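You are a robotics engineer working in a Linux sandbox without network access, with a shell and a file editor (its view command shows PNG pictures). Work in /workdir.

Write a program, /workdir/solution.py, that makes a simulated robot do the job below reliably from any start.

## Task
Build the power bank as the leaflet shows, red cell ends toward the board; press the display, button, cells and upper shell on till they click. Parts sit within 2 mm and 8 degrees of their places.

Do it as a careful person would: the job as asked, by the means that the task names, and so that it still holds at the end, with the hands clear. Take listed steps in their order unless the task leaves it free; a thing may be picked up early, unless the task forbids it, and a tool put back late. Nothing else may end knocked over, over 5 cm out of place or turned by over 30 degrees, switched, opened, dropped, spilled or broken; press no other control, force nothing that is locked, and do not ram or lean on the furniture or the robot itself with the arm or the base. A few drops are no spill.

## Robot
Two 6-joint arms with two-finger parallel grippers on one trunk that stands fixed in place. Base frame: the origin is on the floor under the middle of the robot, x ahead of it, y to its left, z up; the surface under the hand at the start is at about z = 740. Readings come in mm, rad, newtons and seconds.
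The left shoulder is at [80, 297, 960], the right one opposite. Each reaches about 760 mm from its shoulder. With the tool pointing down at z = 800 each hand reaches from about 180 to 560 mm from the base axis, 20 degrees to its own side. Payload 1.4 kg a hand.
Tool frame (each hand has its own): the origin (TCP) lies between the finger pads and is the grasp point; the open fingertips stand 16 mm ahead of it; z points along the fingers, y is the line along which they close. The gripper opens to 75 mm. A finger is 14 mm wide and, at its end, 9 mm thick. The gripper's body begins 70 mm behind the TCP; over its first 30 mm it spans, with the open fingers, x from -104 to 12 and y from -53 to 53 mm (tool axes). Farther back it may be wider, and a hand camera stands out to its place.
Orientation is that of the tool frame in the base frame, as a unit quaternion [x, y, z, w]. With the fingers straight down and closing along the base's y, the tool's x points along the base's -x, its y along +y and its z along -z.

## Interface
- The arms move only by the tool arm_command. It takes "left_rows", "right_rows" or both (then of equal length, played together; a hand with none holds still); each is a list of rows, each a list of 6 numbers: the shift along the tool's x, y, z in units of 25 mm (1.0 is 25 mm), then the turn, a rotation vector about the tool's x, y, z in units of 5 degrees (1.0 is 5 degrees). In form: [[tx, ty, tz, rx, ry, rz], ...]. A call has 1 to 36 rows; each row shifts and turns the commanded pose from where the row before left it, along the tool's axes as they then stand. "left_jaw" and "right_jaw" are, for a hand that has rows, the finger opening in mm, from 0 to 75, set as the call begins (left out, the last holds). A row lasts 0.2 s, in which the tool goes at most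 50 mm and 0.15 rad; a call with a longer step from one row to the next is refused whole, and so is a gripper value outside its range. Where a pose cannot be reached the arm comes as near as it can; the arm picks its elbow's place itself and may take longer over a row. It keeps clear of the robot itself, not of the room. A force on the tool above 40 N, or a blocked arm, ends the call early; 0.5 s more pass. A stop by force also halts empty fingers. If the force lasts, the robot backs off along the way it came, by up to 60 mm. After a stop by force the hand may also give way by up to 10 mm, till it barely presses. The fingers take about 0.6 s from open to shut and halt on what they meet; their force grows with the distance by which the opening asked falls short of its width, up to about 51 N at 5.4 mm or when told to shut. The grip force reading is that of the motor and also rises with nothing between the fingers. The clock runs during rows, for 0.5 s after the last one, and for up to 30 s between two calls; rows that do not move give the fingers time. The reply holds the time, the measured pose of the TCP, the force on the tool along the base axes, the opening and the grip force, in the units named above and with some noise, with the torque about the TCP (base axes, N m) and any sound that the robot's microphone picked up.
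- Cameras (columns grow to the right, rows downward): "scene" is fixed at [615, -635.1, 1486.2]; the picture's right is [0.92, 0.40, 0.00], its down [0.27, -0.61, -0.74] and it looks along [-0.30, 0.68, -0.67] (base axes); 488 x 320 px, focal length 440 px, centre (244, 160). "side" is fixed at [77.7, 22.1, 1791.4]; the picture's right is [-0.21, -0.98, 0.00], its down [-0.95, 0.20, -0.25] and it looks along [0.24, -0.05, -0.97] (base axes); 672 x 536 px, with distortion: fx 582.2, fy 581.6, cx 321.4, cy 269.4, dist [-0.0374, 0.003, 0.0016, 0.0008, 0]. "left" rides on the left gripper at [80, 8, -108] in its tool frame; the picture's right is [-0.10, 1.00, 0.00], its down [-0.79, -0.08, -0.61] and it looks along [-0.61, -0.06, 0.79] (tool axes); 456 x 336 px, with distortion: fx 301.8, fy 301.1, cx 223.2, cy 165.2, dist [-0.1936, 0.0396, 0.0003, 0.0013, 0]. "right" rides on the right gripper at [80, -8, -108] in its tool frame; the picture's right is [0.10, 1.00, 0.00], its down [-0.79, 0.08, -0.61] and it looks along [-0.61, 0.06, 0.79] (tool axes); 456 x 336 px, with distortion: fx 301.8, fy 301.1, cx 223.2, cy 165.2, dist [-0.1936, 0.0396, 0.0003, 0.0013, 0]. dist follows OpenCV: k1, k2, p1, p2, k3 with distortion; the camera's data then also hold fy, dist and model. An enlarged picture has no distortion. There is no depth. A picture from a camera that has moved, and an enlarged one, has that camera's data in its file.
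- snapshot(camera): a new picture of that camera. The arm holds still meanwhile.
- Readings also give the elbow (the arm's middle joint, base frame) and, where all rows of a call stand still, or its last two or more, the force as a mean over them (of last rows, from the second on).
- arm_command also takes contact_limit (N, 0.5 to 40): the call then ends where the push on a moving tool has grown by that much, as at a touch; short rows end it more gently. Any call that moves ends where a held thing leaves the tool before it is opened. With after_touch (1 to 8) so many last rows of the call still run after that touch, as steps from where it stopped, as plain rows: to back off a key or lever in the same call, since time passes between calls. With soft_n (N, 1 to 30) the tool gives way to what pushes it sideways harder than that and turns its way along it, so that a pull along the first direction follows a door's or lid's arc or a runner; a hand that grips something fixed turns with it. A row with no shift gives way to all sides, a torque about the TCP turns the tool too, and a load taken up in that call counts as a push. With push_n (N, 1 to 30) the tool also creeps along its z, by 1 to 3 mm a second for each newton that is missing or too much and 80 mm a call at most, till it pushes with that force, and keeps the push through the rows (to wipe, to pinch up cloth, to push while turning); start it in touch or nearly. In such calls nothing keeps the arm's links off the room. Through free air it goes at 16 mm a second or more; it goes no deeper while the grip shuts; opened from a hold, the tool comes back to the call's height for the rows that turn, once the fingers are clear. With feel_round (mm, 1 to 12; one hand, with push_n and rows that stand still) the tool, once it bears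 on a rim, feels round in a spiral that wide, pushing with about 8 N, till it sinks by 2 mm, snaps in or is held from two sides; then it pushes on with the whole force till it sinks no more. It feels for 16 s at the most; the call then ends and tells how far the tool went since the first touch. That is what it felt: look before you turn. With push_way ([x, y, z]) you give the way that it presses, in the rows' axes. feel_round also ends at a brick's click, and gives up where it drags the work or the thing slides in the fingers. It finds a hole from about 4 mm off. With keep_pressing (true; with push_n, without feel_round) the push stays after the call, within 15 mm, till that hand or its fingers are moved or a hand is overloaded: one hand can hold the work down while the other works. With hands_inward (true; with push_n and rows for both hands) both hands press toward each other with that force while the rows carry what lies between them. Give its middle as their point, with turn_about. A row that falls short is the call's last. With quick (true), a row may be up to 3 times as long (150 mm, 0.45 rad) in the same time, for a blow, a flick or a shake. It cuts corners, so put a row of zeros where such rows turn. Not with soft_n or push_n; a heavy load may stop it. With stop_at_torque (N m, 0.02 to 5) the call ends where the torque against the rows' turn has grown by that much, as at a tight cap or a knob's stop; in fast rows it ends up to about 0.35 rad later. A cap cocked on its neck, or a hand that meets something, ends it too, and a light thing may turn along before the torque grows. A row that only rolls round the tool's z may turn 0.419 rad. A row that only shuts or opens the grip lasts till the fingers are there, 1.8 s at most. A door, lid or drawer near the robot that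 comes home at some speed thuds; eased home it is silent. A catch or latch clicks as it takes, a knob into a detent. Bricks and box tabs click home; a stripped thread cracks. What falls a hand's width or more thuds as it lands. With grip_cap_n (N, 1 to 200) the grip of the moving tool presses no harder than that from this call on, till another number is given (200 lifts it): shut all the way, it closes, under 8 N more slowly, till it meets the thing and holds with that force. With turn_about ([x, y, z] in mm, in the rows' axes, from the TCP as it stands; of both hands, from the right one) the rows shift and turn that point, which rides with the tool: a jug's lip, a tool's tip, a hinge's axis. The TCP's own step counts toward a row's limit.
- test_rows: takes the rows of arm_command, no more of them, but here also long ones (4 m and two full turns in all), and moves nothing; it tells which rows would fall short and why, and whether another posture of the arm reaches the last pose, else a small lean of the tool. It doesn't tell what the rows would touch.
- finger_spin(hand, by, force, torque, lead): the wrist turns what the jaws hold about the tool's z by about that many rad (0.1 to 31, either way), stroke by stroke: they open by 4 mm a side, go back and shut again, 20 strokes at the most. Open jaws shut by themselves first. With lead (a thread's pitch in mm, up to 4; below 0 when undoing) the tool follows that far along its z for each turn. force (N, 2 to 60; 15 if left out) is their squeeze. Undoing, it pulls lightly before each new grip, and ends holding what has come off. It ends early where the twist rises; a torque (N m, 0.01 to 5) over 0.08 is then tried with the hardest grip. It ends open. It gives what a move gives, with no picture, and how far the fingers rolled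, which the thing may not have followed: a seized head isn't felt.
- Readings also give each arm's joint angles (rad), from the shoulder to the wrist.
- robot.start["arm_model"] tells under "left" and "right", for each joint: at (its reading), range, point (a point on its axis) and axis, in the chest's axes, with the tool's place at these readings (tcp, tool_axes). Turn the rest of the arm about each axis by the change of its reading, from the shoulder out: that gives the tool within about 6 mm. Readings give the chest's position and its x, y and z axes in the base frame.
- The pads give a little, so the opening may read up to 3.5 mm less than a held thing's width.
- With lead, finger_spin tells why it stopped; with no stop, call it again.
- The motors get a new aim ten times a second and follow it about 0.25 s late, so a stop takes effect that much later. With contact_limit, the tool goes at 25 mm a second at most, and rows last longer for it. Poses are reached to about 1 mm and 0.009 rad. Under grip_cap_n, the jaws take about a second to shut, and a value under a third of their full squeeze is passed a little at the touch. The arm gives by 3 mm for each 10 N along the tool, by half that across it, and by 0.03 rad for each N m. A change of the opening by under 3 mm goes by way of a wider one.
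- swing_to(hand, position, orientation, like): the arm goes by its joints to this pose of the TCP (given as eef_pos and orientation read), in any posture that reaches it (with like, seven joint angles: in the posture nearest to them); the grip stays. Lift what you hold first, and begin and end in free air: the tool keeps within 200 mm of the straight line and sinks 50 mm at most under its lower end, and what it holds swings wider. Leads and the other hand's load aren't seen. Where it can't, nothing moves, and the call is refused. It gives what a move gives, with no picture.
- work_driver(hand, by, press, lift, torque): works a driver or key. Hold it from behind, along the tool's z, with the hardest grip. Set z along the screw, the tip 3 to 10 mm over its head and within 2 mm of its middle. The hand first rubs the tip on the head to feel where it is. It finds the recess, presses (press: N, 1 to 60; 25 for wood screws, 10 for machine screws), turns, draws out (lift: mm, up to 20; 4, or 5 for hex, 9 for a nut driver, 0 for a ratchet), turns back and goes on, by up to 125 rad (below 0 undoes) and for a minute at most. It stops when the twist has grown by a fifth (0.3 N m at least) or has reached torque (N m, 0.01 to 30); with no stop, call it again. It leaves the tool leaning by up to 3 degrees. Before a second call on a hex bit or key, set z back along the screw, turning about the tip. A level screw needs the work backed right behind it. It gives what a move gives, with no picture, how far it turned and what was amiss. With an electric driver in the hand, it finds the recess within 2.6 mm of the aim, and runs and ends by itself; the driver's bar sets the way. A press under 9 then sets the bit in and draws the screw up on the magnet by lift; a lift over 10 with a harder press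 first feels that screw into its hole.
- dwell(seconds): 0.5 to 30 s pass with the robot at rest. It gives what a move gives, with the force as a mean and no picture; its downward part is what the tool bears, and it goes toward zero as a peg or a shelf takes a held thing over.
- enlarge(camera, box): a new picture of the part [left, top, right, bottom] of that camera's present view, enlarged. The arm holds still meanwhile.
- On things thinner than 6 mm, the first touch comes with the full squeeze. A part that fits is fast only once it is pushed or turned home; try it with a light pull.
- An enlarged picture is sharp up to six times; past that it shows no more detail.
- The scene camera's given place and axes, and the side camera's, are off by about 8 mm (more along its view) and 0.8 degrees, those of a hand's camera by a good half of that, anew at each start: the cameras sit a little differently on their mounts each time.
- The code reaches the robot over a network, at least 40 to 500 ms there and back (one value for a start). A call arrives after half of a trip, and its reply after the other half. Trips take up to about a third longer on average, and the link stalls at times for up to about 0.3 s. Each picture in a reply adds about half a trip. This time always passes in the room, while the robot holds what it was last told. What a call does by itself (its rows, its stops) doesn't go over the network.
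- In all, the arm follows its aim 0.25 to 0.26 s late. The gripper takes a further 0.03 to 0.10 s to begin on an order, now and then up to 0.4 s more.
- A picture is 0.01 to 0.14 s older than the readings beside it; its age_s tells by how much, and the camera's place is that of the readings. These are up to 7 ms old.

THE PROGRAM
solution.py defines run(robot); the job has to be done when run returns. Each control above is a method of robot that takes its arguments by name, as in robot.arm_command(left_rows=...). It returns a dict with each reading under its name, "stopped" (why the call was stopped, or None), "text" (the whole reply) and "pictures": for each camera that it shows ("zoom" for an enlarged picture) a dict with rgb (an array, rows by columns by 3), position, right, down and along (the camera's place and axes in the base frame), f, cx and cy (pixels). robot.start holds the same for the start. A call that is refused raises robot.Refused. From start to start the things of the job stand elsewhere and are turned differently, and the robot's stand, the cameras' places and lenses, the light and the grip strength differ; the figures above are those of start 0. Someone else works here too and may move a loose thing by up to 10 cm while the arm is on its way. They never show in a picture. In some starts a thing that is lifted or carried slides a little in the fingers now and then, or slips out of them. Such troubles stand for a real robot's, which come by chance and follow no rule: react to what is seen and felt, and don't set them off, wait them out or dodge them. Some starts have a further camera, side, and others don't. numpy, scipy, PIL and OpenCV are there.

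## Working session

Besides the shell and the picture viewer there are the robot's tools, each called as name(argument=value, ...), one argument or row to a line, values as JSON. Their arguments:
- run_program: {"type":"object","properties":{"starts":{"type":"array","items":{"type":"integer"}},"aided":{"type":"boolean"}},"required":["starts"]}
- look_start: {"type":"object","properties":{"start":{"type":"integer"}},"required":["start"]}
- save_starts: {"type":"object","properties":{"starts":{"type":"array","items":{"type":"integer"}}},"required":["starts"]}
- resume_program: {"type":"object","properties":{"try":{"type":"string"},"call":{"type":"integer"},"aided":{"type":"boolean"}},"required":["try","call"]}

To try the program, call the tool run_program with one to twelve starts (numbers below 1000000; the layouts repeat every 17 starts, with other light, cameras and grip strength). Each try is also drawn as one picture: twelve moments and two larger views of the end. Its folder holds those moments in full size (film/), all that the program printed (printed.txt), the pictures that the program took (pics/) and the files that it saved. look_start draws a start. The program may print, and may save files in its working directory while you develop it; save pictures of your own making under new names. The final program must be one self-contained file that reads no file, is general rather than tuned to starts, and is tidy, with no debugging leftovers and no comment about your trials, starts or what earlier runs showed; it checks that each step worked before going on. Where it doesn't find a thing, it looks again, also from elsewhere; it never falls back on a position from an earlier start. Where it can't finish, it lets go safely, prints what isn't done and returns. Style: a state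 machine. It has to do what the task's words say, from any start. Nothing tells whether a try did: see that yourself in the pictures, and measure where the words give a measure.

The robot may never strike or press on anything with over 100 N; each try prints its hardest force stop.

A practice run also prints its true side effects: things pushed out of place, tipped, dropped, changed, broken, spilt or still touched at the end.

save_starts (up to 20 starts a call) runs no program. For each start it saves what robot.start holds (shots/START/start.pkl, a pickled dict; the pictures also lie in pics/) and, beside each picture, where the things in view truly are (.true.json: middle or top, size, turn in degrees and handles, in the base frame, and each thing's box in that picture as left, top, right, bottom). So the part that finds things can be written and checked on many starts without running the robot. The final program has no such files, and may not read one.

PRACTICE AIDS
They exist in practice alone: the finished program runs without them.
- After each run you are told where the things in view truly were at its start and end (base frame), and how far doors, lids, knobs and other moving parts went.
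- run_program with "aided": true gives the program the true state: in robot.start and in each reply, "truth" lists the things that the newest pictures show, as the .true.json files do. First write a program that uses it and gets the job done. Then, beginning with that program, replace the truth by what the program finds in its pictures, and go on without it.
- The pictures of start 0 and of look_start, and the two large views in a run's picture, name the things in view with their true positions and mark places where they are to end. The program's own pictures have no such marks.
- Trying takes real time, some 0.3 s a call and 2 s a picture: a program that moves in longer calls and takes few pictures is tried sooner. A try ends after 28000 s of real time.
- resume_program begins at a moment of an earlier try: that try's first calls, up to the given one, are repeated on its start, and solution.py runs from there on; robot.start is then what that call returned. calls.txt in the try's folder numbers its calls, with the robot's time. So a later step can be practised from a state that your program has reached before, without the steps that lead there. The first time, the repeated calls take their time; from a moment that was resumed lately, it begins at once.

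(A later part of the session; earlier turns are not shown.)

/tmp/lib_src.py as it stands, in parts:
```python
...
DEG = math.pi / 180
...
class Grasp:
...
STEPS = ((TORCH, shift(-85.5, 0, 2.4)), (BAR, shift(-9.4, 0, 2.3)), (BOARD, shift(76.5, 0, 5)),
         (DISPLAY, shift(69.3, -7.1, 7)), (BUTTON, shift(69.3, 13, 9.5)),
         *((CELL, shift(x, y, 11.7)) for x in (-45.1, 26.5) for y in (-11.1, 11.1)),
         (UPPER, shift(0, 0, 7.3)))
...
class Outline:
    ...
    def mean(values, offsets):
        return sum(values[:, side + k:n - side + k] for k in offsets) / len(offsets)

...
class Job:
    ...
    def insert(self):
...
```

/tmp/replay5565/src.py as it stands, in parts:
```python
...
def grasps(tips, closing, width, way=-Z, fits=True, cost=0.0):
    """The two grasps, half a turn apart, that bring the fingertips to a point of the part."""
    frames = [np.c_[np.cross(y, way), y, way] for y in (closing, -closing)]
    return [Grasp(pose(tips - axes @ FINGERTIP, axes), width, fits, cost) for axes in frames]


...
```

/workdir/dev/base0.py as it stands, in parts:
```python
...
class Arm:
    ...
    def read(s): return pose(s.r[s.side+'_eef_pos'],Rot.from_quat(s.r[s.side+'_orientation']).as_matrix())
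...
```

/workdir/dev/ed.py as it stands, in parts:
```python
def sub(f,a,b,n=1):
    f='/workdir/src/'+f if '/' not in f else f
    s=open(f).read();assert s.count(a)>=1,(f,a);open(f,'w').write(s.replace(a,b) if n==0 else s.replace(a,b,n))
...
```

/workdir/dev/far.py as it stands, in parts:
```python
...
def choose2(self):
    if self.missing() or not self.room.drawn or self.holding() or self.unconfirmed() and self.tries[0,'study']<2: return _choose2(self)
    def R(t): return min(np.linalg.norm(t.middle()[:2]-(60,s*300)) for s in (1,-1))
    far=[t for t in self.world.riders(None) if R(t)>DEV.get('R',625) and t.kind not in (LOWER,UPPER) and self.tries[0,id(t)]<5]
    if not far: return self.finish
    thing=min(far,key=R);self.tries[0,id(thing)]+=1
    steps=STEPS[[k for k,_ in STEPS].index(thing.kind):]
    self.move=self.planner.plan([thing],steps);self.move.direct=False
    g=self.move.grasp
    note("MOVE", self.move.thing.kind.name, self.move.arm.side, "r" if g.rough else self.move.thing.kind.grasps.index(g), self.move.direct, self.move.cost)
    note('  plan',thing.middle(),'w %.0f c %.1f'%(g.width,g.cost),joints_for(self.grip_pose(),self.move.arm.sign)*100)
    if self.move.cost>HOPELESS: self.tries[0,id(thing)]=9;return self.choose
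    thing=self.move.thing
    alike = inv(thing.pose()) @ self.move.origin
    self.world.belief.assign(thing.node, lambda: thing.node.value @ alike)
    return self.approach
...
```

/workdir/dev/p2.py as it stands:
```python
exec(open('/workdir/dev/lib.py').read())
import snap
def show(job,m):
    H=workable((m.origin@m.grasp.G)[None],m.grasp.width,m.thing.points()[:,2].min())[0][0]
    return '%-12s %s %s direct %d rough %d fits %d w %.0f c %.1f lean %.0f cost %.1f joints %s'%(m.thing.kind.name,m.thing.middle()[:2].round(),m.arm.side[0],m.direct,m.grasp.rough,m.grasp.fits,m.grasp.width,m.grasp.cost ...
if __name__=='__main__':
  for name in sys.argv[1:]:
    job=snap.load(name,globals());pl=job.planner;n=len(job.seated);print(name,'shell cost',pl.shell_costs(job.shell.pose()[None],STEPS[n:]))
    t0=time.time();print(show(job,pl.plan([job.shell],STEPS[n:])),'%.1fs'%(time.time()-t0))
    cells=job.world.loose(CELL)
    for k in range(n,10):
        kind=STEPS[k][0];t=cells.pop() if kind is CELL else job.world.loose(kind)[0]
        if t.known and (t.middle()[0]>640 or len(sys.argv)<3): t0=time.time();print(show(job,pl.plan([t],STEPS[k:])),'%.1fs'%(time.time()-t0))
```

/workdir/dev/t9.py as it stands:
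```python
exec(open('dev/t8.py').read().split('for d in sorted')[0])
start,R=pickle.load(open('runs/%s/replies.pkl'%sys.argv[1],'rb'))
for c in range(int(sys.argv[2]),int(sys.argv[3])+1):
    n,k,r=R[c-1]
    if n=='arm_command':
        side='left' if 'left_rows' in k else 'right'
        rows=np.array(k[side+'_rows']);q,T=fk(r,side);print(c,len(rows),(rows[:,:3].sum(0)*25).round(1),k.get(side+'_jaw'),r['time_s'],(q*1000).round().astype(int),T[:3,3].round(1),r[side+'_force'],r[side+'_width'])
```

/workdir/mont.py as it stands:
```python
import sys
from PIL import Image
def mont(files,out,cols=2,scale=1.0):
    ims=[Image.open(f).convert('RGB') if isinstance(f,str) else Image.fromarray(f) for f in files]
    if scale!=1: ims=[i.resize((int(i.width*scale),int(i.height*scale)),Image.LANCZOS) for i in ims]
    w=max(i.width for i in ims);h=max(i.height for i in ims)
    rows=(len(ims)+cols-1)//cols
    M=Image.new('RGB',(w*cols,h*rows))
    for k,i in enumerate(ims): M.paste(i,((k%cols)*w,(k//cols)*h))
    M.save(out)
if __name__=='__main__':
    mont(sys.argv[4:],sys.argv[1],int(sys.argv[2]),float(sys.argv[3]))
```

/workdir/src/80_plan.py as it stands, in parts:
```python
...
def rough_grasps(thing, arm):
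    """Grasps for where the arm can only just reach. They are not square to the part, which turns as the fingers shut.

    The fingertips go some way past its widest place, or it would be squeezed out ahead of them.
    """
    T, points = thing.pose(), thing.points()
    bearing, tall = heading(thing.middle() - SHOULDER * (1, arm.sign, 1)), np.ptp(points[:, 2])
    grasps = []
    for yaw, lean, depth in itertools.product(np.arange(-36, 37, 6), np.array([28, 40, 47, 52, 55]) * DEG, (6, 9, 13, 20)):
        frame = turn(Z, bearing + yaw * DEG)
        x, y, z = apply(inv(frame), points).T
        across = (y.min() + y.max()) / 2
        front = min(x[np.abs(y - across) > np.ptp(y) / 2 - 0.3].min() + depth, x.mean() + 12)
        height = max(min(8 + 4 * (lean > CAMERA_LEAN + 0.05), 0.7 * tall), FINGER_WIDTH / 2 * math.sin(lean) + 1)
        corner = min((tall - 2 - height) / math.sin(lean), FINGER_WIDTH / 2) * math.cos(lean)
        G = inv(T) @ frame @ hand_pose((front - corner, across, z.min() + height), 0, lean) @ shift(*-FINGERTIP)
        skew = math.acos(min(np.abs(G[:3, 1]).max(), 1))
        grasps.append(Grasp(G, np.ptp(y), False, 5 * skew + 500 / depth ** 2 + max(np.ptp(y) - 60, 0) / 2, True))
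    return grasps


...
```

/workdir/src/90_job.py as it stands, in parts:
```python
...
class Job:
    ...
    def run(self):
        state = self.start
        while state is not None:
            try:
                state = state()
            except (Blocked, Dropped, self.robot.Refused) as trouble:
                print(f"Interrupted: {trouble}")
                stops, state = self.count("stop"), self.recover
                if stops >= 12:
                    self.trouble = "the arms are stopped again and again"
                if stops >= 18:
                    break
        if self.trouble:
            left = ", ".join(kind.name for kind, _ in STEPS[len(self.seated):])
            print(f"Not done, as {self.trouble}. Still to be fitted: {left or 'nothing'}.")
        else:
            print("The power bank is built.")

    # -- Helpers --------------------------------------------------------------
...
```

```bash
cd /workdir; python3 dev/s.py '025_*'; grep -h -E "plan|width|at grip" runs/025_*/notes.txt | cut -c1-150; awk '$1>=120' runs/025_start106/notes.txt | cut -c1-150
```

```text
== 025_start106 The power bank is built.
113 disp Rr~ 15: <113   plan [659.2, -79.1, 747.0] w 24 c 2.7 [40.3 118.8 104.1 | 699.2 1405.4 135> a1 g(-0,1,-0) ?dis aside 
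142 cell Lr~ 47: <142   plan [713.3, 37.9, 751.5] w 64 c 7.8 [-42.5 141.3 64.4 | 876.6 -1172.5 -85> 
147 cell L0~ inf: <147   plan [723.7, 31.5, 751.5] w 18 c 0.0 [-32.3 150.8 24.0 | 8016.4 88.5 -6781>
== 025_start108 The power bank is built.
99 cell Lr~ 15: <99   plan [680.7, 213.1, 751.3] w 33 c 2.4 [-2.9 110.9 117.8 | 815.5 2567.6 2663> a2 g(0,-1,-0) aside 
126 cell R61~ 12: <126   plan [639.6, -60.6, 751.9] w 65 c 0.5 [35.8 111.2 117.0 | 482.6 -850.6 -74> a2 g(-3,-2,2) aside 
162 torc Lr~ 29: <162   plan [712.6, 123.5, 748.0] w 28 c 3.7 [-24.4 129.8 88.4 | 324.1 563.0 441.> a3 g(-1,2,3) aside 
196 cont Rr~ 33: <196   plan [704.2, 2.6, 750.4] w 7 c 3.2 [46.3 136.1 76.0 | 440.9 599.5 433.1]> a1 g(0,2,2) ?con ?con ?con ?con aside
== 025_start117 The power bank is built.
93 cont Rr~ 31: <93   plan [710.9, -40.5, 750.7] w 14 c 4.0 [33.1 132.1 83.9 | 289.7 -1192.9 -873> a1 g(-1,2,1) ?con ?con aside
== 025_start89 The power bank is built.
92 disp Rr~ 15: <92   plan [659.1, -78.4, 746.5] w 24 c 2.6 [40.4 118.9 103.9 | 697.9 1407.1 1351> a4 g(-2,-0,1) aside 
128 cell Lr~ 45: <128   plan [712.6, 39.1, 751.7] w 64 c 7.6 [-42.5 139.0 69.4 | 720.7 -1176.2 -86> 
133 cell Lr~ 56: <133   plan [717.2, 35.3, 750.3] w 64 c 11.0 [-42.8 141.6 64.3 | 865.5 -1180.2 -8> a3 g(1,-3,1) aside
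== 025_start91 The power bank is built.
110 cell Lr~ 16: <110   plan [680.7, 215.4, 752.2] w 38 c 2.9 [-4.6 108.2 124.1 | 378.2 2085.1 208> a2 g(-1,2,1) aside 
137 cell R61~ 13: <137   plan [639.2, -57.9, 751.8] w 65 c 0.5 [36.4 111.4 116.5 | 494.5 -812.2 -71> a1 g(-0,-2,-0) aside 
164 torc Lr~ 26: <164   plan [711.9, 125.2, 748.5] w 28 c 3.7 [-24.1 126.6 96.0 | -162.3 584.3 422> a1 g(0,1,3) aside 
195 cont Rr~ 34: <195   plan [705.3, 3.5, 749.6] w 7 c 3.2 [46.4 137.3 73.8 | 497.1 599.3 433.0]> a3 g(2,2,-0) ?con ?con ?con ?con aside
113   plan [659.2, -79.1, 747.0] w 24 c 2.7 [40.3 118.8 104.1 | 699.2 1405.4 1350.0]
125 at grip [-0.3 0.8 -0.2 | -0.1 0.1 0.3]
127 width 22.90
142   plan [713.3, 37.9, 751.5] w 64 c 7.8 [-42.5 141.3 64.4 | 876.6 -1172.5 -858.4]
147   plan [723.7, 31.5, 751.5] w 18 c 0.0 [-32.3 150.8 24.0 | 8016.4 88.5 -6781.8]
99   plan [680.7, 213.1, 751.3] w 33 c 2.4 [-2.9 110.9 117.8 | 815.5 2567.6 2663.6]
108 at grip [0.4 -0.7 -0.1 | 0.2 0.3 -0.3]
110 width 17.30
126   plan [639.6, -60.6, 751.9] w 65 c 0.5 [35.8 111.2 117.0 | 482.6 -850.6 -741.2]
144 at grip [-2.9 -2.4 2.0 | 0.2 -0.8 -0.2]
145 width 64.10
162   plan [712.6, 123.5, 748.0] w 28 c 3.7 [-24.4 129.8 88.4 | 324.1 563.0 441.8]
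177 at grip [-1.4 2.0 2.7 | -0.1 -0.7 0.2]
179 width 27.70
196   plan [704.2, 2.6, 750.4] w 7 c 3.2 [46.3 136.1 76.0 | 440.9 599.5 433.1]
207 at grip [0.1 1.8 2.5 | -2.9 -0.6 -2.1]
209 width 3.90
93   plan [710.9, -40.5, 750.7] w 14 c 4.0 [33.1 132.1 83.9 | 289.7 -1192.9 -873.9]
104 at grip [-0.8 1.9 1.2 | -0.1 -0.2 -0.4]
106 width 4.00
92   plan [659.1, -78.4, 746.5] w 24 c 2.6 [40.4 118.9 103.9 | 697.9 1407.1 1351.7]
109 at grip [-1.5 -0.4 1.4 | -0.0 -0.5 0.2]
111 width 23.30
128   plan [712.6, 39.1, 751.7] w 64 c 7.6 [-42.5 139.0 69.4 | 720.7 -1176.2 -861.2]
133   plan [717.2, 35.3, 750.3] w 64 c 11.0 [-42.8 141.6 64.3 | 865.5 -1180.2 -864.3]
146 at grip [0.9 -2.8 0.6 | 0.1 -0.2 -0.1]
148 width 17.70
110   plan [680.7, 215.4, 752.2] w 38 c 2.9 [-4.6 108.2 124.1 | 378.2 2085.1 2080.4]
120 at grip [-1.2 2.3 0.8 | -0.2 -0.3 0.1]
122 width 17.70
137   plan [639.2, -57.9, 751.8] w 65 c 0.5 [36.4 111.4 116.5 | 494.5 -812.2 -710.2]
147 at grip [-0.5 -1.6 -0.3 | 0.0 -0.2 0.2]
148 width 64.30
164   plan [711.9, 125.2, 748.5] w 28 c 3.7 [-24.1 126.6 96.0 | -162.3 584.3 422.0]
175 at grip [0.4 0.6 2.7 | -0.0 -0.8 0.3]
177 width 27.60
195   plan [705.3, 3.5, 749.6] w 7 c 3.2 [46.4 137.3 73.8 | 497.1 599.3 433.0]
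209 at grip [2.2 1.8 -0.2 | 0.2 0.8 0.2]
211 width 4.10
120   see display 0.77 35 [-0.3 1.0 0.1 | 0.0 -0.0 -0.2]
120 align 0 1.22 [-0.1 0.5 -1.5 | -0.1 0.2 0.2]
125 at grip [-0.3 0.8 -0.2 | -0.1 0.1 0.3]
127 width 22.90
130 UNSEEN display 0.36 26 [0.5 -0.1 -1.0 | -0.8 0.9 -5.9]
131   see display 0.68 26 [-1.7 -1.5 -2.8 | -12.4 5.7 -6.0]
131 in hand [-1.0, -0.7, 2.3] [-10.3, -6.0, 5.7] 
134   see display 0.59 44 [2.3 1.0 1.0 | 13.9 -14.5 -18.3]
134 in hand [1.6, -0.9, 4.8] [4.5, 13.0, 7.9] 
142   see display 0.99 87 [1.1 1.0 1.0 | -0.1 0.2 11.0]
142   rec display True 0.80 0.99 88 0.96 [343.9, -115.9, 747.3] [-0.0, -0.0, -1.0]
142 set aside [0.4 1.3 0.0 | -0.0 0.0 10.9]
142 MOVE cell left r False 47.26
142   plan [713.3, 37.9, 751.5] w 64 c 7.8 [-42.5 141.3 64.4 | 876.6 -1172.5 -858.4]
147   see cell 0.84 129 [1.0 -12.0 0.5 | -0.2 0.6 -0.9]
147   rec cell True 0.81 0.71 109 1.00 [724.7, 31.3, 751.2] [-0.0, -0.0, -1.0]
147 MOVE cell left 0 False inf
147   plan [723.7, 31.5, 751.5] w 18 c 0.0 [-32.3 150.8 24.0 | 8016.4 88.5 -6781.8]
149 left offsets [-7.0, 6.0, -35.0, -44.0, 27.0, -21.0] sag [-3.2, 12.0, 18.3, -7.7]
149 right offsets [-13.0, 10.0, -26.0, 2.0, 17.0, -27.0] sag [4.3, 7.0, 8.0, 5.6]
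149 real time 287.61
```

```bash
cd /workdir; cat > /tmp/e.py <<'E'
exec(open('/workdir/dev/ed.py').read())
sub('80_plan.py','''    The fingertips go some way past its widest place, or it would be squeezed out ahead of them.
''','''    The fingertips should go some way past its widest place, or it may be squeezed out ahead of them. Where they
    cannot, a long part can still be caught by its nearest corner.
''')
sub('80_plan.py','np.array([28, 40, 47, 52, 55]) * DEG, (6, 9, 13, 20)):','np.array([30, 42, 50, 55]) * DEG, (0, 6, 9, 13, 20)):')
sub('80_plan.py','''        front = min(x[np.abs(y - across) > np.ptp(y) / 2 - 0.3].min() + depth, x.mean() + 12)
''','''        widest = x[np.abs(y - across) > np.ptp(y) / 2 - 0.3].min()
        front = min(widest + depth, x.mean() + 12) if depth else x.min() + 9
''')
sub('80_plan.py','''        grasps.append(Grasp(G, np.ptp(y), False, 5 * skew + 500 / depth ** 2 + max(np.ptp(y) - 60, 0) / 2, True))
''','''        risk = 500 / depth ** 2 if depth else 30 - min(np.ptp(y) / 4, x.mean() - x.min())
        grasps.append(Grasp(G, np.ptp(y), False, 5 * skew + risk + max(np.ptp(y) - 60, 0) / 2, True))
''')
sub('90_job.py','''        if self.trouble:
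            left = ", ".join(kind.name for kind, _ in STEPS[len(self.seated):])
            print(f"Not done, as {self.trouble}. Still to be fitted: {left or 'nothing'}.")
        else:
            print("The power bank is built.")
''','''        left = ", ".join(kind.name for kind, _ in STEPS[len(self.seated):])
        print(f"Not done, as {self.trouble}. Still to be fitted: {left}." if left else "The power bank is built.")
''')
E
python3 /tmp/e.py; sed -i "s/DEV.get('R',625)/DEV.get('R',680)/; s/joints_for(self.grip_pose(),self.move.arm.sign)\*100)/(joints_for(self.grip_pose(),self.move.arm.sign)*100).round().tolist())/" dev/far.py; cd dev; python3 p2.py 024_start89_634 023_start72_105 019_start6_end | grep -v lower; cd ..; python3 dev/build.py dev/hooks.py dev/far.py; cd dev; python3 ov.py 025_start108 212 213 216 217
```

```text
024_start89_634 shell cost [1.04]
display      [658. -84.] r direct 0 rough 0 fits 0 w 22 c 0.0 lean 52 cost 13.4 joints [1.08 0.08 0.46] 2.3s
cell         [713.  34.] l direct 0 rough 1 fits 0 w 64 c 11.0 lean 54 cost 52.6 joints [ 0.71  0.12 -0.15] 11.0s
upper shell  [672. 194.] l direct 0 rough 0 fits 0 w 48 c 2.2 lean 45 cost 12.0 joints [ 1.49 -0.01  0.4 ] 3.1s
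023_start72_105 shell cost [1.66]
display      [661. -77.] r direct 0 rough 1 fits 0 w 23 c 2.0 lean 50 cost 14.9 joints [1.04 0.09 0.33] 9.6s
cell         [717.  40.] l direct 0 rough 1 fits 0 w 64 c 11.0 lean 54 cost 53.4 joints [ 0.68  0.14 -0.15] 10.5s
upper shell  [676. 202.] l direct 0 rough 0 fits 0 w 48 c 2.2 lean 45 cost 11.8 joints [1.46 0.01 0.42] 3.0s
019_start6_end shell cost [3.5]
torch        [710. 127.] l direct 0 rough 1 fits 0 w 28 c 3.7 lean 54 cost 25.6 joints [ 0.98 -0.04  0.07] 12.9s
contact bar  [706.   5.] r direct 0 rough 1 fits 0 w 6 c 3.1 lean 54 cost 37.5 joints [0.72 0.09 0.08] 12.0s
cell         [680. 215.] l direct 0 rough 1 fits 0 w 32 c 2.4 lean 50 cost 15.6 joints [1.26 0.04 0.45] 11.0s
```

View /workdir/tmp/a.png

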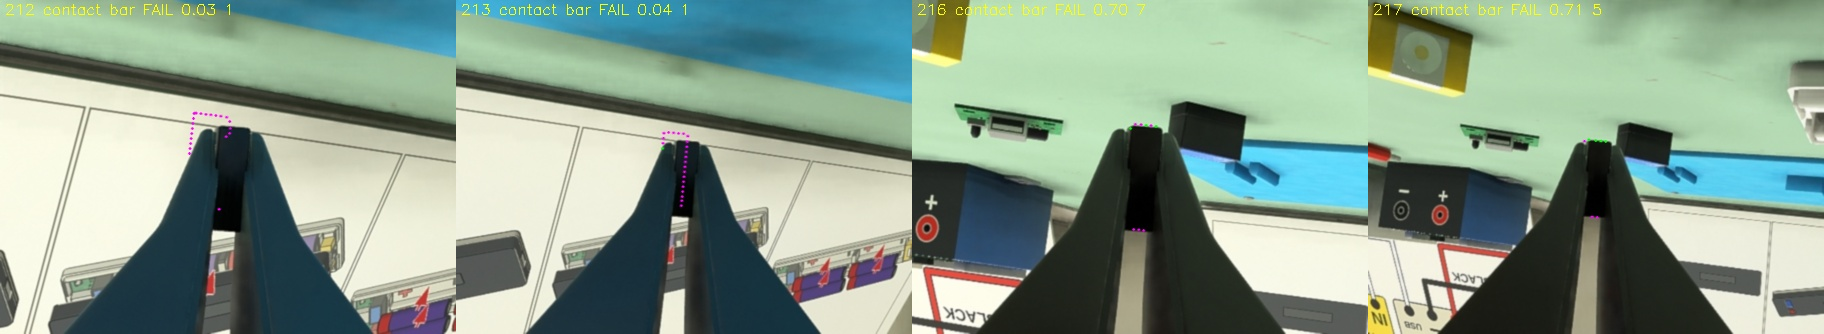

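run_program(
  starts=[106,89,72],
)

```text
start 106: the program ran to its end; ended at 340 s after 157 calls; force stops 1, the hardest at 40 N; side effects: none; picture: runs/026_start106/film.png
truly, at the start (base frame, mm): white lower shell middle [429.0, 41.0, 747.0], turned -131.0 degrees; black contact bar middle [477.0, -11.0, 751.0], turned 106.0 degrees; yellow torch module middle [300.0, -179.0, 748.0], turned 48.0 degrees; green charger board middle [458.0, -85.0, 747.0], turned -76.0 degrees; blue charge display middle [649.0, -68.0, 747.0], turned 169.0 degrees; red button cap middle [360.0, -63.0, 748.0], turned 35.0 degrees; purple cell middle [503.0, 203.0, 749.0], turned 100.0 degrees; purple cell middle [700.0, 50.0, 752.0], turned 51.0 degrees; purple cell middle [588.0, -96.0, 752.0], turned -108.0 degrees; purple cell middle [273.0, -24.0, 749.0], turned 87.0 degrees; grey upper shell middle [657.0, 209.0, 748.0], turned 147.0 degrees; red banana plug middle [213.0, -324.0, 745.0], turned -135.0 degrees; red test lead middle [113.0, -269.0, 743.0]; red banana plug middle [168.0, -369.0, 745.0], turned -135.0 degrees; leaflet middle [721.0, -208.0, 873.0], turned -129.0 degrees
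truly, at the end (base frame, mm): white lower shell middle [429.0, 41.0, 747.0], turned -131.0 degrees; black contact bar middle [477.0, -11.0, 751.0], turned 106.0 degrees; yellow torch module middle [300.0, -179.0, 748.0], turned 48.0 degrees; green charger board middle [458.0, -85.0, 747.0], turned -76.0 degrees; blue charge display middle [649.0, -68.0, 747.0], turned 169.0 degrees; red button cap middle [360.0, -63.0, 748.0], turned 35.0 degrees; purple cell middle [503.0, 203.0, 749.0], turned 100.0 degrees; purple cell middle [316.0, 57.0, 749.0], turned -89.0 degrees; purple cell middle [588.0, -96.0, 752.0], turned -108.0 degrees; purple cell middle [273.0, -24.0, 749.0], turned 87.0 degrees; grey upper shell middle [657.0, 209.0, 748.0], turned 147.0 degrees; red banana plug middle [213.0, -324.0, 745.0], turned -135.0 degrees; red banana plug middle [168.0, -369.0, 745.0], turned -135.0 degrees
Interrupted: the left arm was stopped: stopped in row 10 (left hand): the force on the tool passed its limit at 40 N (the readings are from after the stop); the commanded pose is now the measured one
Not done, as None. Still to be fitted: torch, contact bar, board, display, button, cell, cell, cell, cell, upper shell.

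start 89: the program ran to its end; ended at 180 s after 123 calls; force stops 0; side effects: none; picture: runs/026_start89/film.png
truly, at the start (base frame, mm): white lower shell middle [429.0, 41.0, 747.0], turned -131.0 degrees; black contact bar middle [477.0, -11.0, 751.0], turned 106.0 degrees; yellow torch module middle [300.0, -179.0, 748.0], turned 48.0 degrees; green charger board middle [458.0, -85.0, 747.0], turned -76.0 degrees; blue charge display middle [649.0, -68.0, 747.0], turned 169.0 degrees; red button cap middle [360.0, -63.0, 748.0], turned 35.0 degrees; purple cell middle [503.0, 203.0, 749.0], turned 100.0 degrees; purple cell middle [700.0, 50.0, 752.0], turned 51.0 degrees; purple cell middle [588.0, -96.0, 752.0], turned -108.0 degrees; purple cell middle [273.0, -24.0, 749.0], turned 87.0 degrees; grey upper shell middle [657.0, 209.0, 748.0], turned 147.0 degrees; red banana plug middle [213.0, -324.0, 745.0], turned -135.0 degrees; red test lead middle [113.0, -269.0, 743.0]; red banana plug middle [168.0, -369.0, 745.0], turned -135.0 degrees; leaflet middle [721.0, -208.0, 873.0], turned -129.0 degrees
truly, at the end (base frame, mm): white lower shell middle [429.0, 41.0, 747.0], turned -131.0 degrees; black contact bar middle [477.0, -11.0, 751.0], turned 106.0 degrees; yellow torch module middle [300.0, -179.0, 748.0], turned 48.0 degrees; green charger board middle [458.0, -85.0, 747.0], turned -76.0 degrees; blue charge display middle [649.0, -68.0, 747.0], turned 169.0 degrees; red button cap middle [360.0, -63.0, 748.0], turned 35.0 degrees; purple cell middle [503.0, 203.0, 749.0], turned 100.0 degrees; purple cell middle [324.0, 54.0, 749.0], turned -89.0 degrees; purple cell middle [588.0, -96.0, 752.0], turned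 -108.0 degrees; purple cell middle [273.0, -24.0, 749.0], turned 87.0 degrees; grey upper shell middle [657.0, 209.0, 748.0], turned 147.0 degrees; red banana plug middle [213.0, -324.0, 745.0], turned -135.0 degrees
Not done, as None. Still to be fitted: torch, contact bar, board, display, button, cell, cell, cell, cell, upper shell.

start 72: the program ran to its end; ended at 338 s after 165 calls; force stops 0; side effects: none; picture: runs/026_start72/film.png
truly, at the start (base frame, mm): white lower shell middle [429.0, 41.0, 747.0], turned -131.0 degrees; black contact bar middle [477.0, -11.0, 751.0], turned 106.0 degrees; yellow torch module middle [300.0, -179.0, 748.0], turned 48.0 degrees; green charger board middle [458.0, -85.0, 747.0], turned -76.0 degrees; blue charge display middle [649.0, -68.0, 747.0], turned 169.0 degrees; red button cap middle [360.0, -63.0, 748.0], turned 35.0 degrees; purple cell middle [503.0, 203.0, 749.0], turned 100.0 degrees; purple cell middle [700.0, 50.0, 752.0], turned 51.0 degrees; purple cell middle [588.0, -96.0, 752.0], turned -108.0 degrees; purple cell middle [273.0, -24.0, 749.0], turned 87.0 degrees; grey upper shell middle [657.0, 209.0, 748.0], turned 147.0 degrees; red banana plug middle [213.0, -324.0, 745.0], turned -135.0 degrees; red test lead middle [113.0, -269.0, 743.0]; red banana plug middle [168.0, -369.0, 745.0], turned -135.0 degrees; leaflet middle [721.0, -208.0, 873.0], turned -129.0 degrees
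truly, at the end (base frame, mm): white lower shell middle [429.0, 41.0, 747.0], turned -131.0 degrees; black contact bar middle [477.0, -11.0, 751.0], turned 106.0 degrees; yellow torch module middle [300.0, -179.0, 748.0], turned 48.0 degrees; green charger board middle [458.0, -85.0, 747.0], turned -76.0 degrees; blue charge display middle [649.0, -68.0, 747.0], turned 169.0 degrees; red button cap middle [360.0, -63.0, 748.0], turned 35.0 degrees; purple cell middle [503.0, 203.0, 749.0], turned 100.0 degrees; purple cell middle [732.0, 93.0, 749.0], turned 51.0 degrees; purple cell middle [588.0, -96.0, 752.0], turned -108.0 degrees; purple cell middle [273.0, -24.0, 749.0], turned 87.0 degrees; grey upper shell middle [657.0, 209.0, 748.0], turned 147.0 degrees; red banana plug middle [213.0, -324.0, 745.0], turned -135.0 degrees; red banana plug middle [168.0, -369.0, 745.0], turned -135.0 degrees
Not done, as None. Still to be fitted: torch, contact bar, board, display, button, cell, cell, cell, cell, upper shell.
```

```bash
cd /workdir; python3 dev/s.py '026_*' | cut -c1-250; for s in 106 72; do awk '/MOVE/{f=1} f' runs/026_start$s/notes.txt | cut -c1-130 | head -48; done
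```

```text
== 026_start106  as None. Still to be fitted: torch, contact bar, board, display, button, cell, cell, cell, cell, upper shell.
95 cell Lr~ 48: <95   plan [713.8, 46.1, 751.2] w 64 c 11.0 [-42.0, 136.0, 75.0, 10.0, -21.0, -15> a12 
122 cell Lr~ 69: <122   plan [731.1, 39.7, 749.8] w 66 c 18.6 [-39.0, 140.0, 69.0, 11.0, -11.0, -8> <stopped in row 10 (left hand): the force on the tool passed> 
126 cell Lr~ 69: <126   plan [731.1, 39.7, 749.8] w 66 c 18.6 [-39.0, 140.0, 69.0, 11.0, -11.0, -8> a3 g(1,1,2) aside
== 026_start72  as None. Still to be fitted: torch, contact bar, board, display, button, cell, cell, cell, cell, upper shell.
94 cell Lr~ 49: <94   plan [715.7, 40.3, 750.7] w 64 c 7.7 [-42.0, 142.0, 64.0, 15.0, -20.0, -15.> a12 
121 cell Lr~ 69: <121   plan [727.0, 34.4, 748.2] w 67 c 18.4 [-40.0, 140.0, 69.0, 11.0, -10.0, -8> a3 g(0,1,-1) 
139 cell Lr~ 65: <139   plan [722.9, 38.4, 748.3] w 66 c 18.6 [-40.0, 134.0, 81.0, 5.0, -11.0, -8.> ?cel 
144 cell Lr~ 68: <144   plan [737.5, 60.2, 749.5] w 67 c 18.3 [-36.0, 141.0, 66.0, 12.0, -10.0, -8> a2 g(2,-1,-2) 
160 cell Lr~ 71: <160   plan [739.7, 59.8, 749.7] w 66 c 18.6 [-36.0, 141.0, 66.0, 12.0, -10.0, -8> ?cel
== 026_start89  as None. Still to be fitted: torch, contact bar, board, display, button, cell, cell, cell, cell, upper shell.
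89 cell Lr~ 43: <89   plan [703.2, 33.7, 749.9] w 64 c 7.6 [-44.0, 136.0, 77.0, 9.0, -24.0, -18.0> a4 g(0,-0,-0) aside
95 MOVE cell left r False 47.54
95   plan [713.8, 46.1, 751.2] w 64 c 11.0 [-42.0, 136.0, 75.0, 10.0, -21.0, -15.0]
98   see cell 0.72 115 [3.2 -7.0 -4.3 | 0.3 1.0 -0.6]
98   rec cell True 0.79 0.72 115 1.00 [718.8, 44.5, 750.0] [-0.0, -0.0, -1.0]
100   see cell 0.82 135 [0.7 -9.9 0.7 | -0.1 -0.2 0.1]
100 align 0 9.16 [1.7 4.5 -8.7 | 0.1 -0.5 -0.1]
102   see cell 0.82 139 [2.7 -8.2 -0.4 | 0.0 -0.0 0.1]
102 align 1 8.87 [11.7 1.6 -2.1 | -0.0 1.0 0.3]
104   see cell 0.71 128 [-0.7 -1.8 -2.6 | 0.1 -0.0 -0.3]
104 align 2 23.98 [31.6 5.0 -5.0 | -0.1 5.7 0.5]
106   see cell 0.79 142 [2.2 -1.2 1.7 | -0.1 -0.1 0.2]
106 align 3 25.40 [30.0 8.7 -6.5 | -2.1 4.9 2.9]
108   see cell 0.73 133 [-0.5 0.8 -2.0 | 0.1 -0.0 -0.0]
108 align 4 26.29 [31.7 8.4 -6.6 | -0.9 5.6 1.1]
110   see cell 0.67 118 [3.1 -8.2 7.1 | -0.1 -0.0 1.0]
110 align 5 24.17 [31.0 8.5 -5.0 | -0.2 2.7 2.3]
112   see cell 0.65 122 [-0.1 3.7 -6.4 | 0.3 -0.0 -0.2]
112 align 6 28.14 [32.8 7.5 -8.6 | -1.2 5.2 1.4]
114   see cell 0.50 94 [-2.1 6.6 -7.7 | 0.2 0.5 -0.7]
114 align 7 22.72 [30.0 6.0 -4.1 | -0.9 5.7 1.2]
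116   see cell 0.77 134 [4.6 -6.0 6.9 | -0.2 0.0 0.9]
116 align 8 22.00 [29.3 5.5 -4.5 | -0.5 3.0 1.4]
118   see cell 0.66 122 [-2.3 1.9 -1.6 | 0.0 0.0 0.2]
118 align 9 25.22 [31.6 7.0 -5.9 | -0.2 5.5 0.8]
120   see cell 0.69 125 [1.6 0.5 0.4 | -0.0 -0.0 0.0]
120 align 10 23.72 [29.8 7.1 -5.4 | -1.6 4.3 2.7]
122   see cell 0.65 119 [0.7 -1.4 2.0 | -0.1 -0.0 -0.1]
122 align 11 22.63 [30.0 7.7 -3.7 | -1.1 4.0 1.3]
122 MOVE cell left r False 69.40
122   plan [731.1, 39.7, 749.8] w 66 c 18.6 [-39.0, 140.0, 69.0, 11.0, -11.0, -8.0]
124 REPLY stopped in row 10 (left hand): the force on the tool passed its limit at 40 N (the readings are from after the stop); th
126 MOVE cell left r False 69.40
126   plan [731.1, 39.7, 749.8] w 66 c 18.6 [-39.0, 140.0, 69.0, 11.0, -11.0, -8.0]
129   see cell 0.70 112 [3.4 3.1 -2.9 | 0.3 0.1 1.2]
129   rec cell True 0.82 0.63 99 1.00 [728.3, 41.8, 749.6] [-0.0, -0.0, -1.0]
131   see cell 0.85 139 [-3.0 2.6 1.9 | 0.0 -0.3 -0.3]
131 align 0 3.05 [-2.1 2.2 1.1 | -0.1 0.0 -0.1]
133   see cell 0.83 142 [-0.6 2.0 -0.8 | -0.0 0.0 -0.1]
133 align 1 2.02 [5.3 0.0 1.6 | -0.0 1.1 0.0]
135   see cell 0.81 136 [-0.5 1.2 -0.3 | 0.0 -0.0 -0.3]
135 align 2 0.42 [1.0 -0.3 0.6 | 0.1 0.5 0.2]
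139 at grip [0.8 0.7 2.5 | 0.1 -0.5 -0.0]
141 width 17.50
144   see cell 0.79 77 [16.4 -0.8 2.6 | -0.1 -0.9 -1.5]
144 in hand [-15.9, -14.2, -4.4] [55.6, -0.9, 39.7] 
147   see cell 0.96 134 [0.7 0.5 -0.5 | -0.0 0.9 0.9]
147 in hand [-16.4, -14.3, -4.2] [55.2, -0.1, 38.8] 
155   see cell 0.93 137 [-0.2 -1.9 1.0 | 0.0 -0.1 0.9]
94 MOVE cell left r False 49.19
94   plan [715.7, 40.3, 750.7] w 64 c 7.7 [-42.0, 142.0, 64.0, 15.0, -20.0, -15.0]
97   see cell 0.82 134 [5.3 -6.1 -0.7 | 0.0 -0.9 0.6]
97   rec cell True 0.82 0.84 132 1.00 [720.5, 38.6, 749.3] [-0.0, -0.0, -1.0]
99   see cell 0.72 123 [-0.5 -8.2 0.3 | -0.1 -1.2 3.9]
99 align 0 6.87 [3.0 4.9 -5.0 | 4.1 -0.7 1.5]
101   see cell 0.77 124 [3.1 -1.8 -2.0 | 0.1 0.4 -3.1]
101 align 1 32.76 [34.7 10.0 -11.4 | -3.5 5.5 1.2]
103   see cell 0.70 114 [1.5 -4.9 5.2 | -0.2 -0.4 2.0]
103 align 2 28.43 [32.6 12.1 -7.0 | 0.8 3.3 3.7]
105   see cell 0.68 121 [-1.2 4.4 -7.4 | 0.2 0.0 -0.8]
105 align 3 30.32 [33.9 10.2 -9.0 | -1.5 4.7 1.5]
107   see cell 0.62 116 [1.0 -1.7 3.3 | -0.1 -0.1 -0.6]
107 align 4 28.27 [33.2 9.2 -7.6 | -0.9 4.0 1.6]
109   see cell 0.74 134 [-1.1 0.3 -0.8 | 0.0 0.0 0.4]
109 align 5 29.17 [33.7 9.9 -8.0 | -0.5 4.0 1.7]
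111   see cell 0.66 125 [1.2 0.2 -3.2 | 0.1 0.1 0.2]
111 align 6 26.98 [32.6 7.6 -6.9 | -1.0 4.1 1.6]
113   see cell 0.70 119 [0.6 -0.7 2.2 | -0.1 -0.0 0.5]
113 align 7 26.92 [32.3 10.2 -5.9 | -0.7 3.6 1.5]
115   see cell 0.63 109 [0.1 -1.3 0.6 | -0.0 0.0 -0.5]
115 align 8 28.16 [33.1 10.3 -6.9 | -1.1 3.8 1.1]
117   see cell 0.72 127 [-0.8 -0.8 1.0 | -0.0 -0.1 0.2]
117 align 9 28.30 [32.6 10.3 -7.5 | -0.8 3.6 2.7]
119   see cell 0.71 135 [0.7 -1.4 0.9 | -0.0 0.0 -0.4]
119 align 10 27.46 [33.1 8.9 -6.8 | -0.9 3.6 1.3]
121   see cell 0.68 131 [0.6 0.6 -1.0 | 0.0 -0.1 0.4]
121 align 11 29.63 [34.1 9.6 -8.5 | -0.8 3.9 1.4]
121 MOVE cell left r False 68.80
121   plan [727.0, 34.4, 748.2] w 67 c 18.4 [-40.0, 140.0, 69.0, 11.0, -10.0, -8.0]
124   see cell 0.79 135 [2.6 6.5 -1.2 | 0.1 0.5 -5.0]
124   rec cell True 0.81 0.72 127 1.00 [721.7, 40.2, 748.1] [-0.0, -0.0, -1.0]
126   see cell 0.72 116 [-3.6 -1.9 1.7 | -0.0 0.1 0.4]
126 align 0 7.74 [11.1 1.9 -0.9 | -0.3 1.3 1.1]
128   see cell 0.90 148 [0.3 0.8 0.3 | 0.0 -0.0 0.2]
128 align 1 2.42 [-4.6 0.2 -0.4 | 0.1 -0.5 -0.2]
130   see cell 0.79 132 [0.7 0.1 1.3 | -0.1 0.0 0.2]
130 align 2 0.60 [2.6 0.3 2.4 | -0.1 -0.6 -0.0]
133 at grip [0.4 0.6 -0.8 | -0.2 -0.1 -0.0]
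135 width 0.70
139 MOVE cell left r False 64.94
139   plan [722.9, 38.4, 748.3] w 66 c 18.6 [-40.0, 134.0, 81.0, 5.0, -11.0, -8.0]
142 UNSEEN cell 0.26 41 [0.1 -6.7 -1.5 | 0.0 5.4 -2.1]
142   rec cell False 0.77 0.53 72 0.83 [727.2, 63.1, 748.0] [-0.0, -0.0, -1.0]
144   rec cell True 0.83 0.71 73 1.00 [736.9, 60.0, 745.9] [-0.0, -0.0, -1.0]
144   rec cell* True 0.85 0.64 70 1.00 [736.4, 60.5, 746.0] [-0.0, -0.0, -1.0]
144   see cell 0.71 73 [-5.8 14.3 -5.9 | -12.9 10.7 148.0]
144 MOVE cell left r False 67.91
```

```bash
cd /workdir/dev; python3 - <<'E'
import sys,glob;sys.path.insert(0,'/workdir')
from mont import mont
import os
for f in glob.glob('/workdir/tmp/*'):os.remove(f)
fs=[]
for run,cs in (('026_start106',(98,100,102,135)),('026_start72',(97,99,101,130)),('026_start89',(92,94,96,98))):
    for c in cs:
        g=sorted(glob.glob('/workdir/runs/%s/m%03d_*'%(run,c))) or sorted(glob.glob('/workdir/runs/%s/m%03d_*'%(run,c+1)))
        fs.append(g[0])
mont(fs,'/workdir/tmp/a.png',4,1)
E
awk '/MOVE/{f=1} f' ../runs/026_start89/notes.txt | cut -c1-130 | head -16; cd ..; python3 dev/t9.py 026_start106 96 127 | cut -c1-150
```

```text
89 MOVE cell left r False 42.95
89   plan [703.2, 33.7, 749.9] w 64 c 7.6 [-44.0, 136.0, 77.0, 9.0, -24.0, -18.0]
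92   see cell 0.61 100 [-5.2 -4.8 -1.0 | -0.2 0.5 -1.4]
92   rec cell True 0.81 0.66 105 1.00 [711.1, 31.0, 748.2] [-0.0, -0.0, -1.0]
94   see cell 0.60 100 [-3.3 -6.2 1.0 | -0.2 0.1 -1.7]
94 align 0 6.12 [0.2 4.8 -3.9 | -1.2 -0.3 -0.9]
96   see cell 0.60 107 [0.8 -2.2 -0.4 | -0.0 0.0 -0.6]
96 align 1 2.58 [2.8 1.1 -0.7 | -0.4 0.5 0.0]
98   see cell 0.60 108 [0.5 -0.3 0.0 | -0.0 -0.0 -0.3]
98 align 2 1.91 [3.2 -0.5 0.0 | 0.0 0.2 -0.0]
100   see cell 0.61 109 [0.3 -1.7 0.3 | -0.0 0.1 -0.5]
100 align 3 1.10 [1.0 -0.1 -0.5 | 0.0 0.3 -0.1]
104 at grip [0.1 -0.4 -0.4 | 0.1 -0.3 -0.2]
106 width 17.50
109   see cell 0.94 93 [21.4 0.4 -0.9 | -0.2 0.1 0.7]
109 in hand [-21.6, -1.2, 0.8] [45.9, 0.3, 32.5] 
97 23 [-239.    54.5  254.1] 75.0 135.9 [-431 1121 1065   99 -232 -150] [657.7  60.2 794. ] [-8.3, 4.2, 2.1] 75.2
99 28 [-3.5 -2.  38.5] None 143.8 [-414 1340  726  188 -223 -131] [692.9  56.  773. ] [-2.8, 1.9, -0.6] 75.2
101 28 [-1.1 -4.8 10.5] None 151.2 [-419 1470  490  321 -225 -131] [697.3  50.7 761.2] [4.5, -2.4, -1.8] 75.2
103 30 [101.1   6.4  31.4] None 158.9 [-417 1501  443  422 -211 -140] [683.1  55.5 744.6] [-6.0, 2.8, 13.8] 74.7
105 30 [-54.1   2.7 -21.5] None 166.7 [-422 1480  478  400 -255 -103] [684.8  60.7 748.9] [4.2, -1.7, 4.0] 74.8
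107 28 [35.5 -1.7 12.9] None 174.1 [-415 1470  504  393 -227 -131] [682.6  60.5 745.5] [-18.6, 8.3, 13.1] 74.6
109 29 [-50.3   0.8 -16.7] None 181.9 [-417 1484  480  349 -235 -110] [693.   56.8 752.1] [8.7, -4.2, 0.4] 74.9
111 28 [ 9.9 -1.2  2.6] None 189.2 [-419 1485  473  403 -242 -134] [684.3  59.4 746.7] [-12.4, 6.5, 5.1] 74.9
113 28 [10.9 -0.8  8.1] None 196.6 [-417 1496  478  394 -232 -138] [682.6  59.6 738.6] [5.6, -2.7, 3.5] 74.8
115 29 [-47.9  -2.3 -12.1] None 204.1 [-417 1464  541  311 -242 -133] [690.5  58.1 746.8] [-15.0, 6.8, 2.0] 75.0
117 29 [87.5  5.4 26.8] None 211.7 [-414 1491  469  400 -228 -150] [685.   59.5 744.4] [-3.4, 1.3, 14.0] 74.5
119 29 [-42.    2.1 -17. ] None 219.2 [-421 1477  503  363 -263 -120] [687.1  61.  746.4] [-17.5, 7.8, 7.5] 74.8
121 28 [-19.5  -0.1  -4.1] None 226.6 [-415 1478  501  356 -249 -138] [689.3  61.1 747. ] [0.7, -0.2, 3.1] 74.8
124 12 [-30.9   3.7 -48. ] 75.0 240.3 [-435 1042 1236  -26 -194  -93] [643.5  59.8 795.7] [-6.8, 3.5, 0.1] 74.9
125 5 [-47.1   2.9 -37.1] None 242.2 [-435  951 1194  106 -192  -91] [643.6  59.5 846.9] [0.0, 0.7, -2.6] 74.9
```

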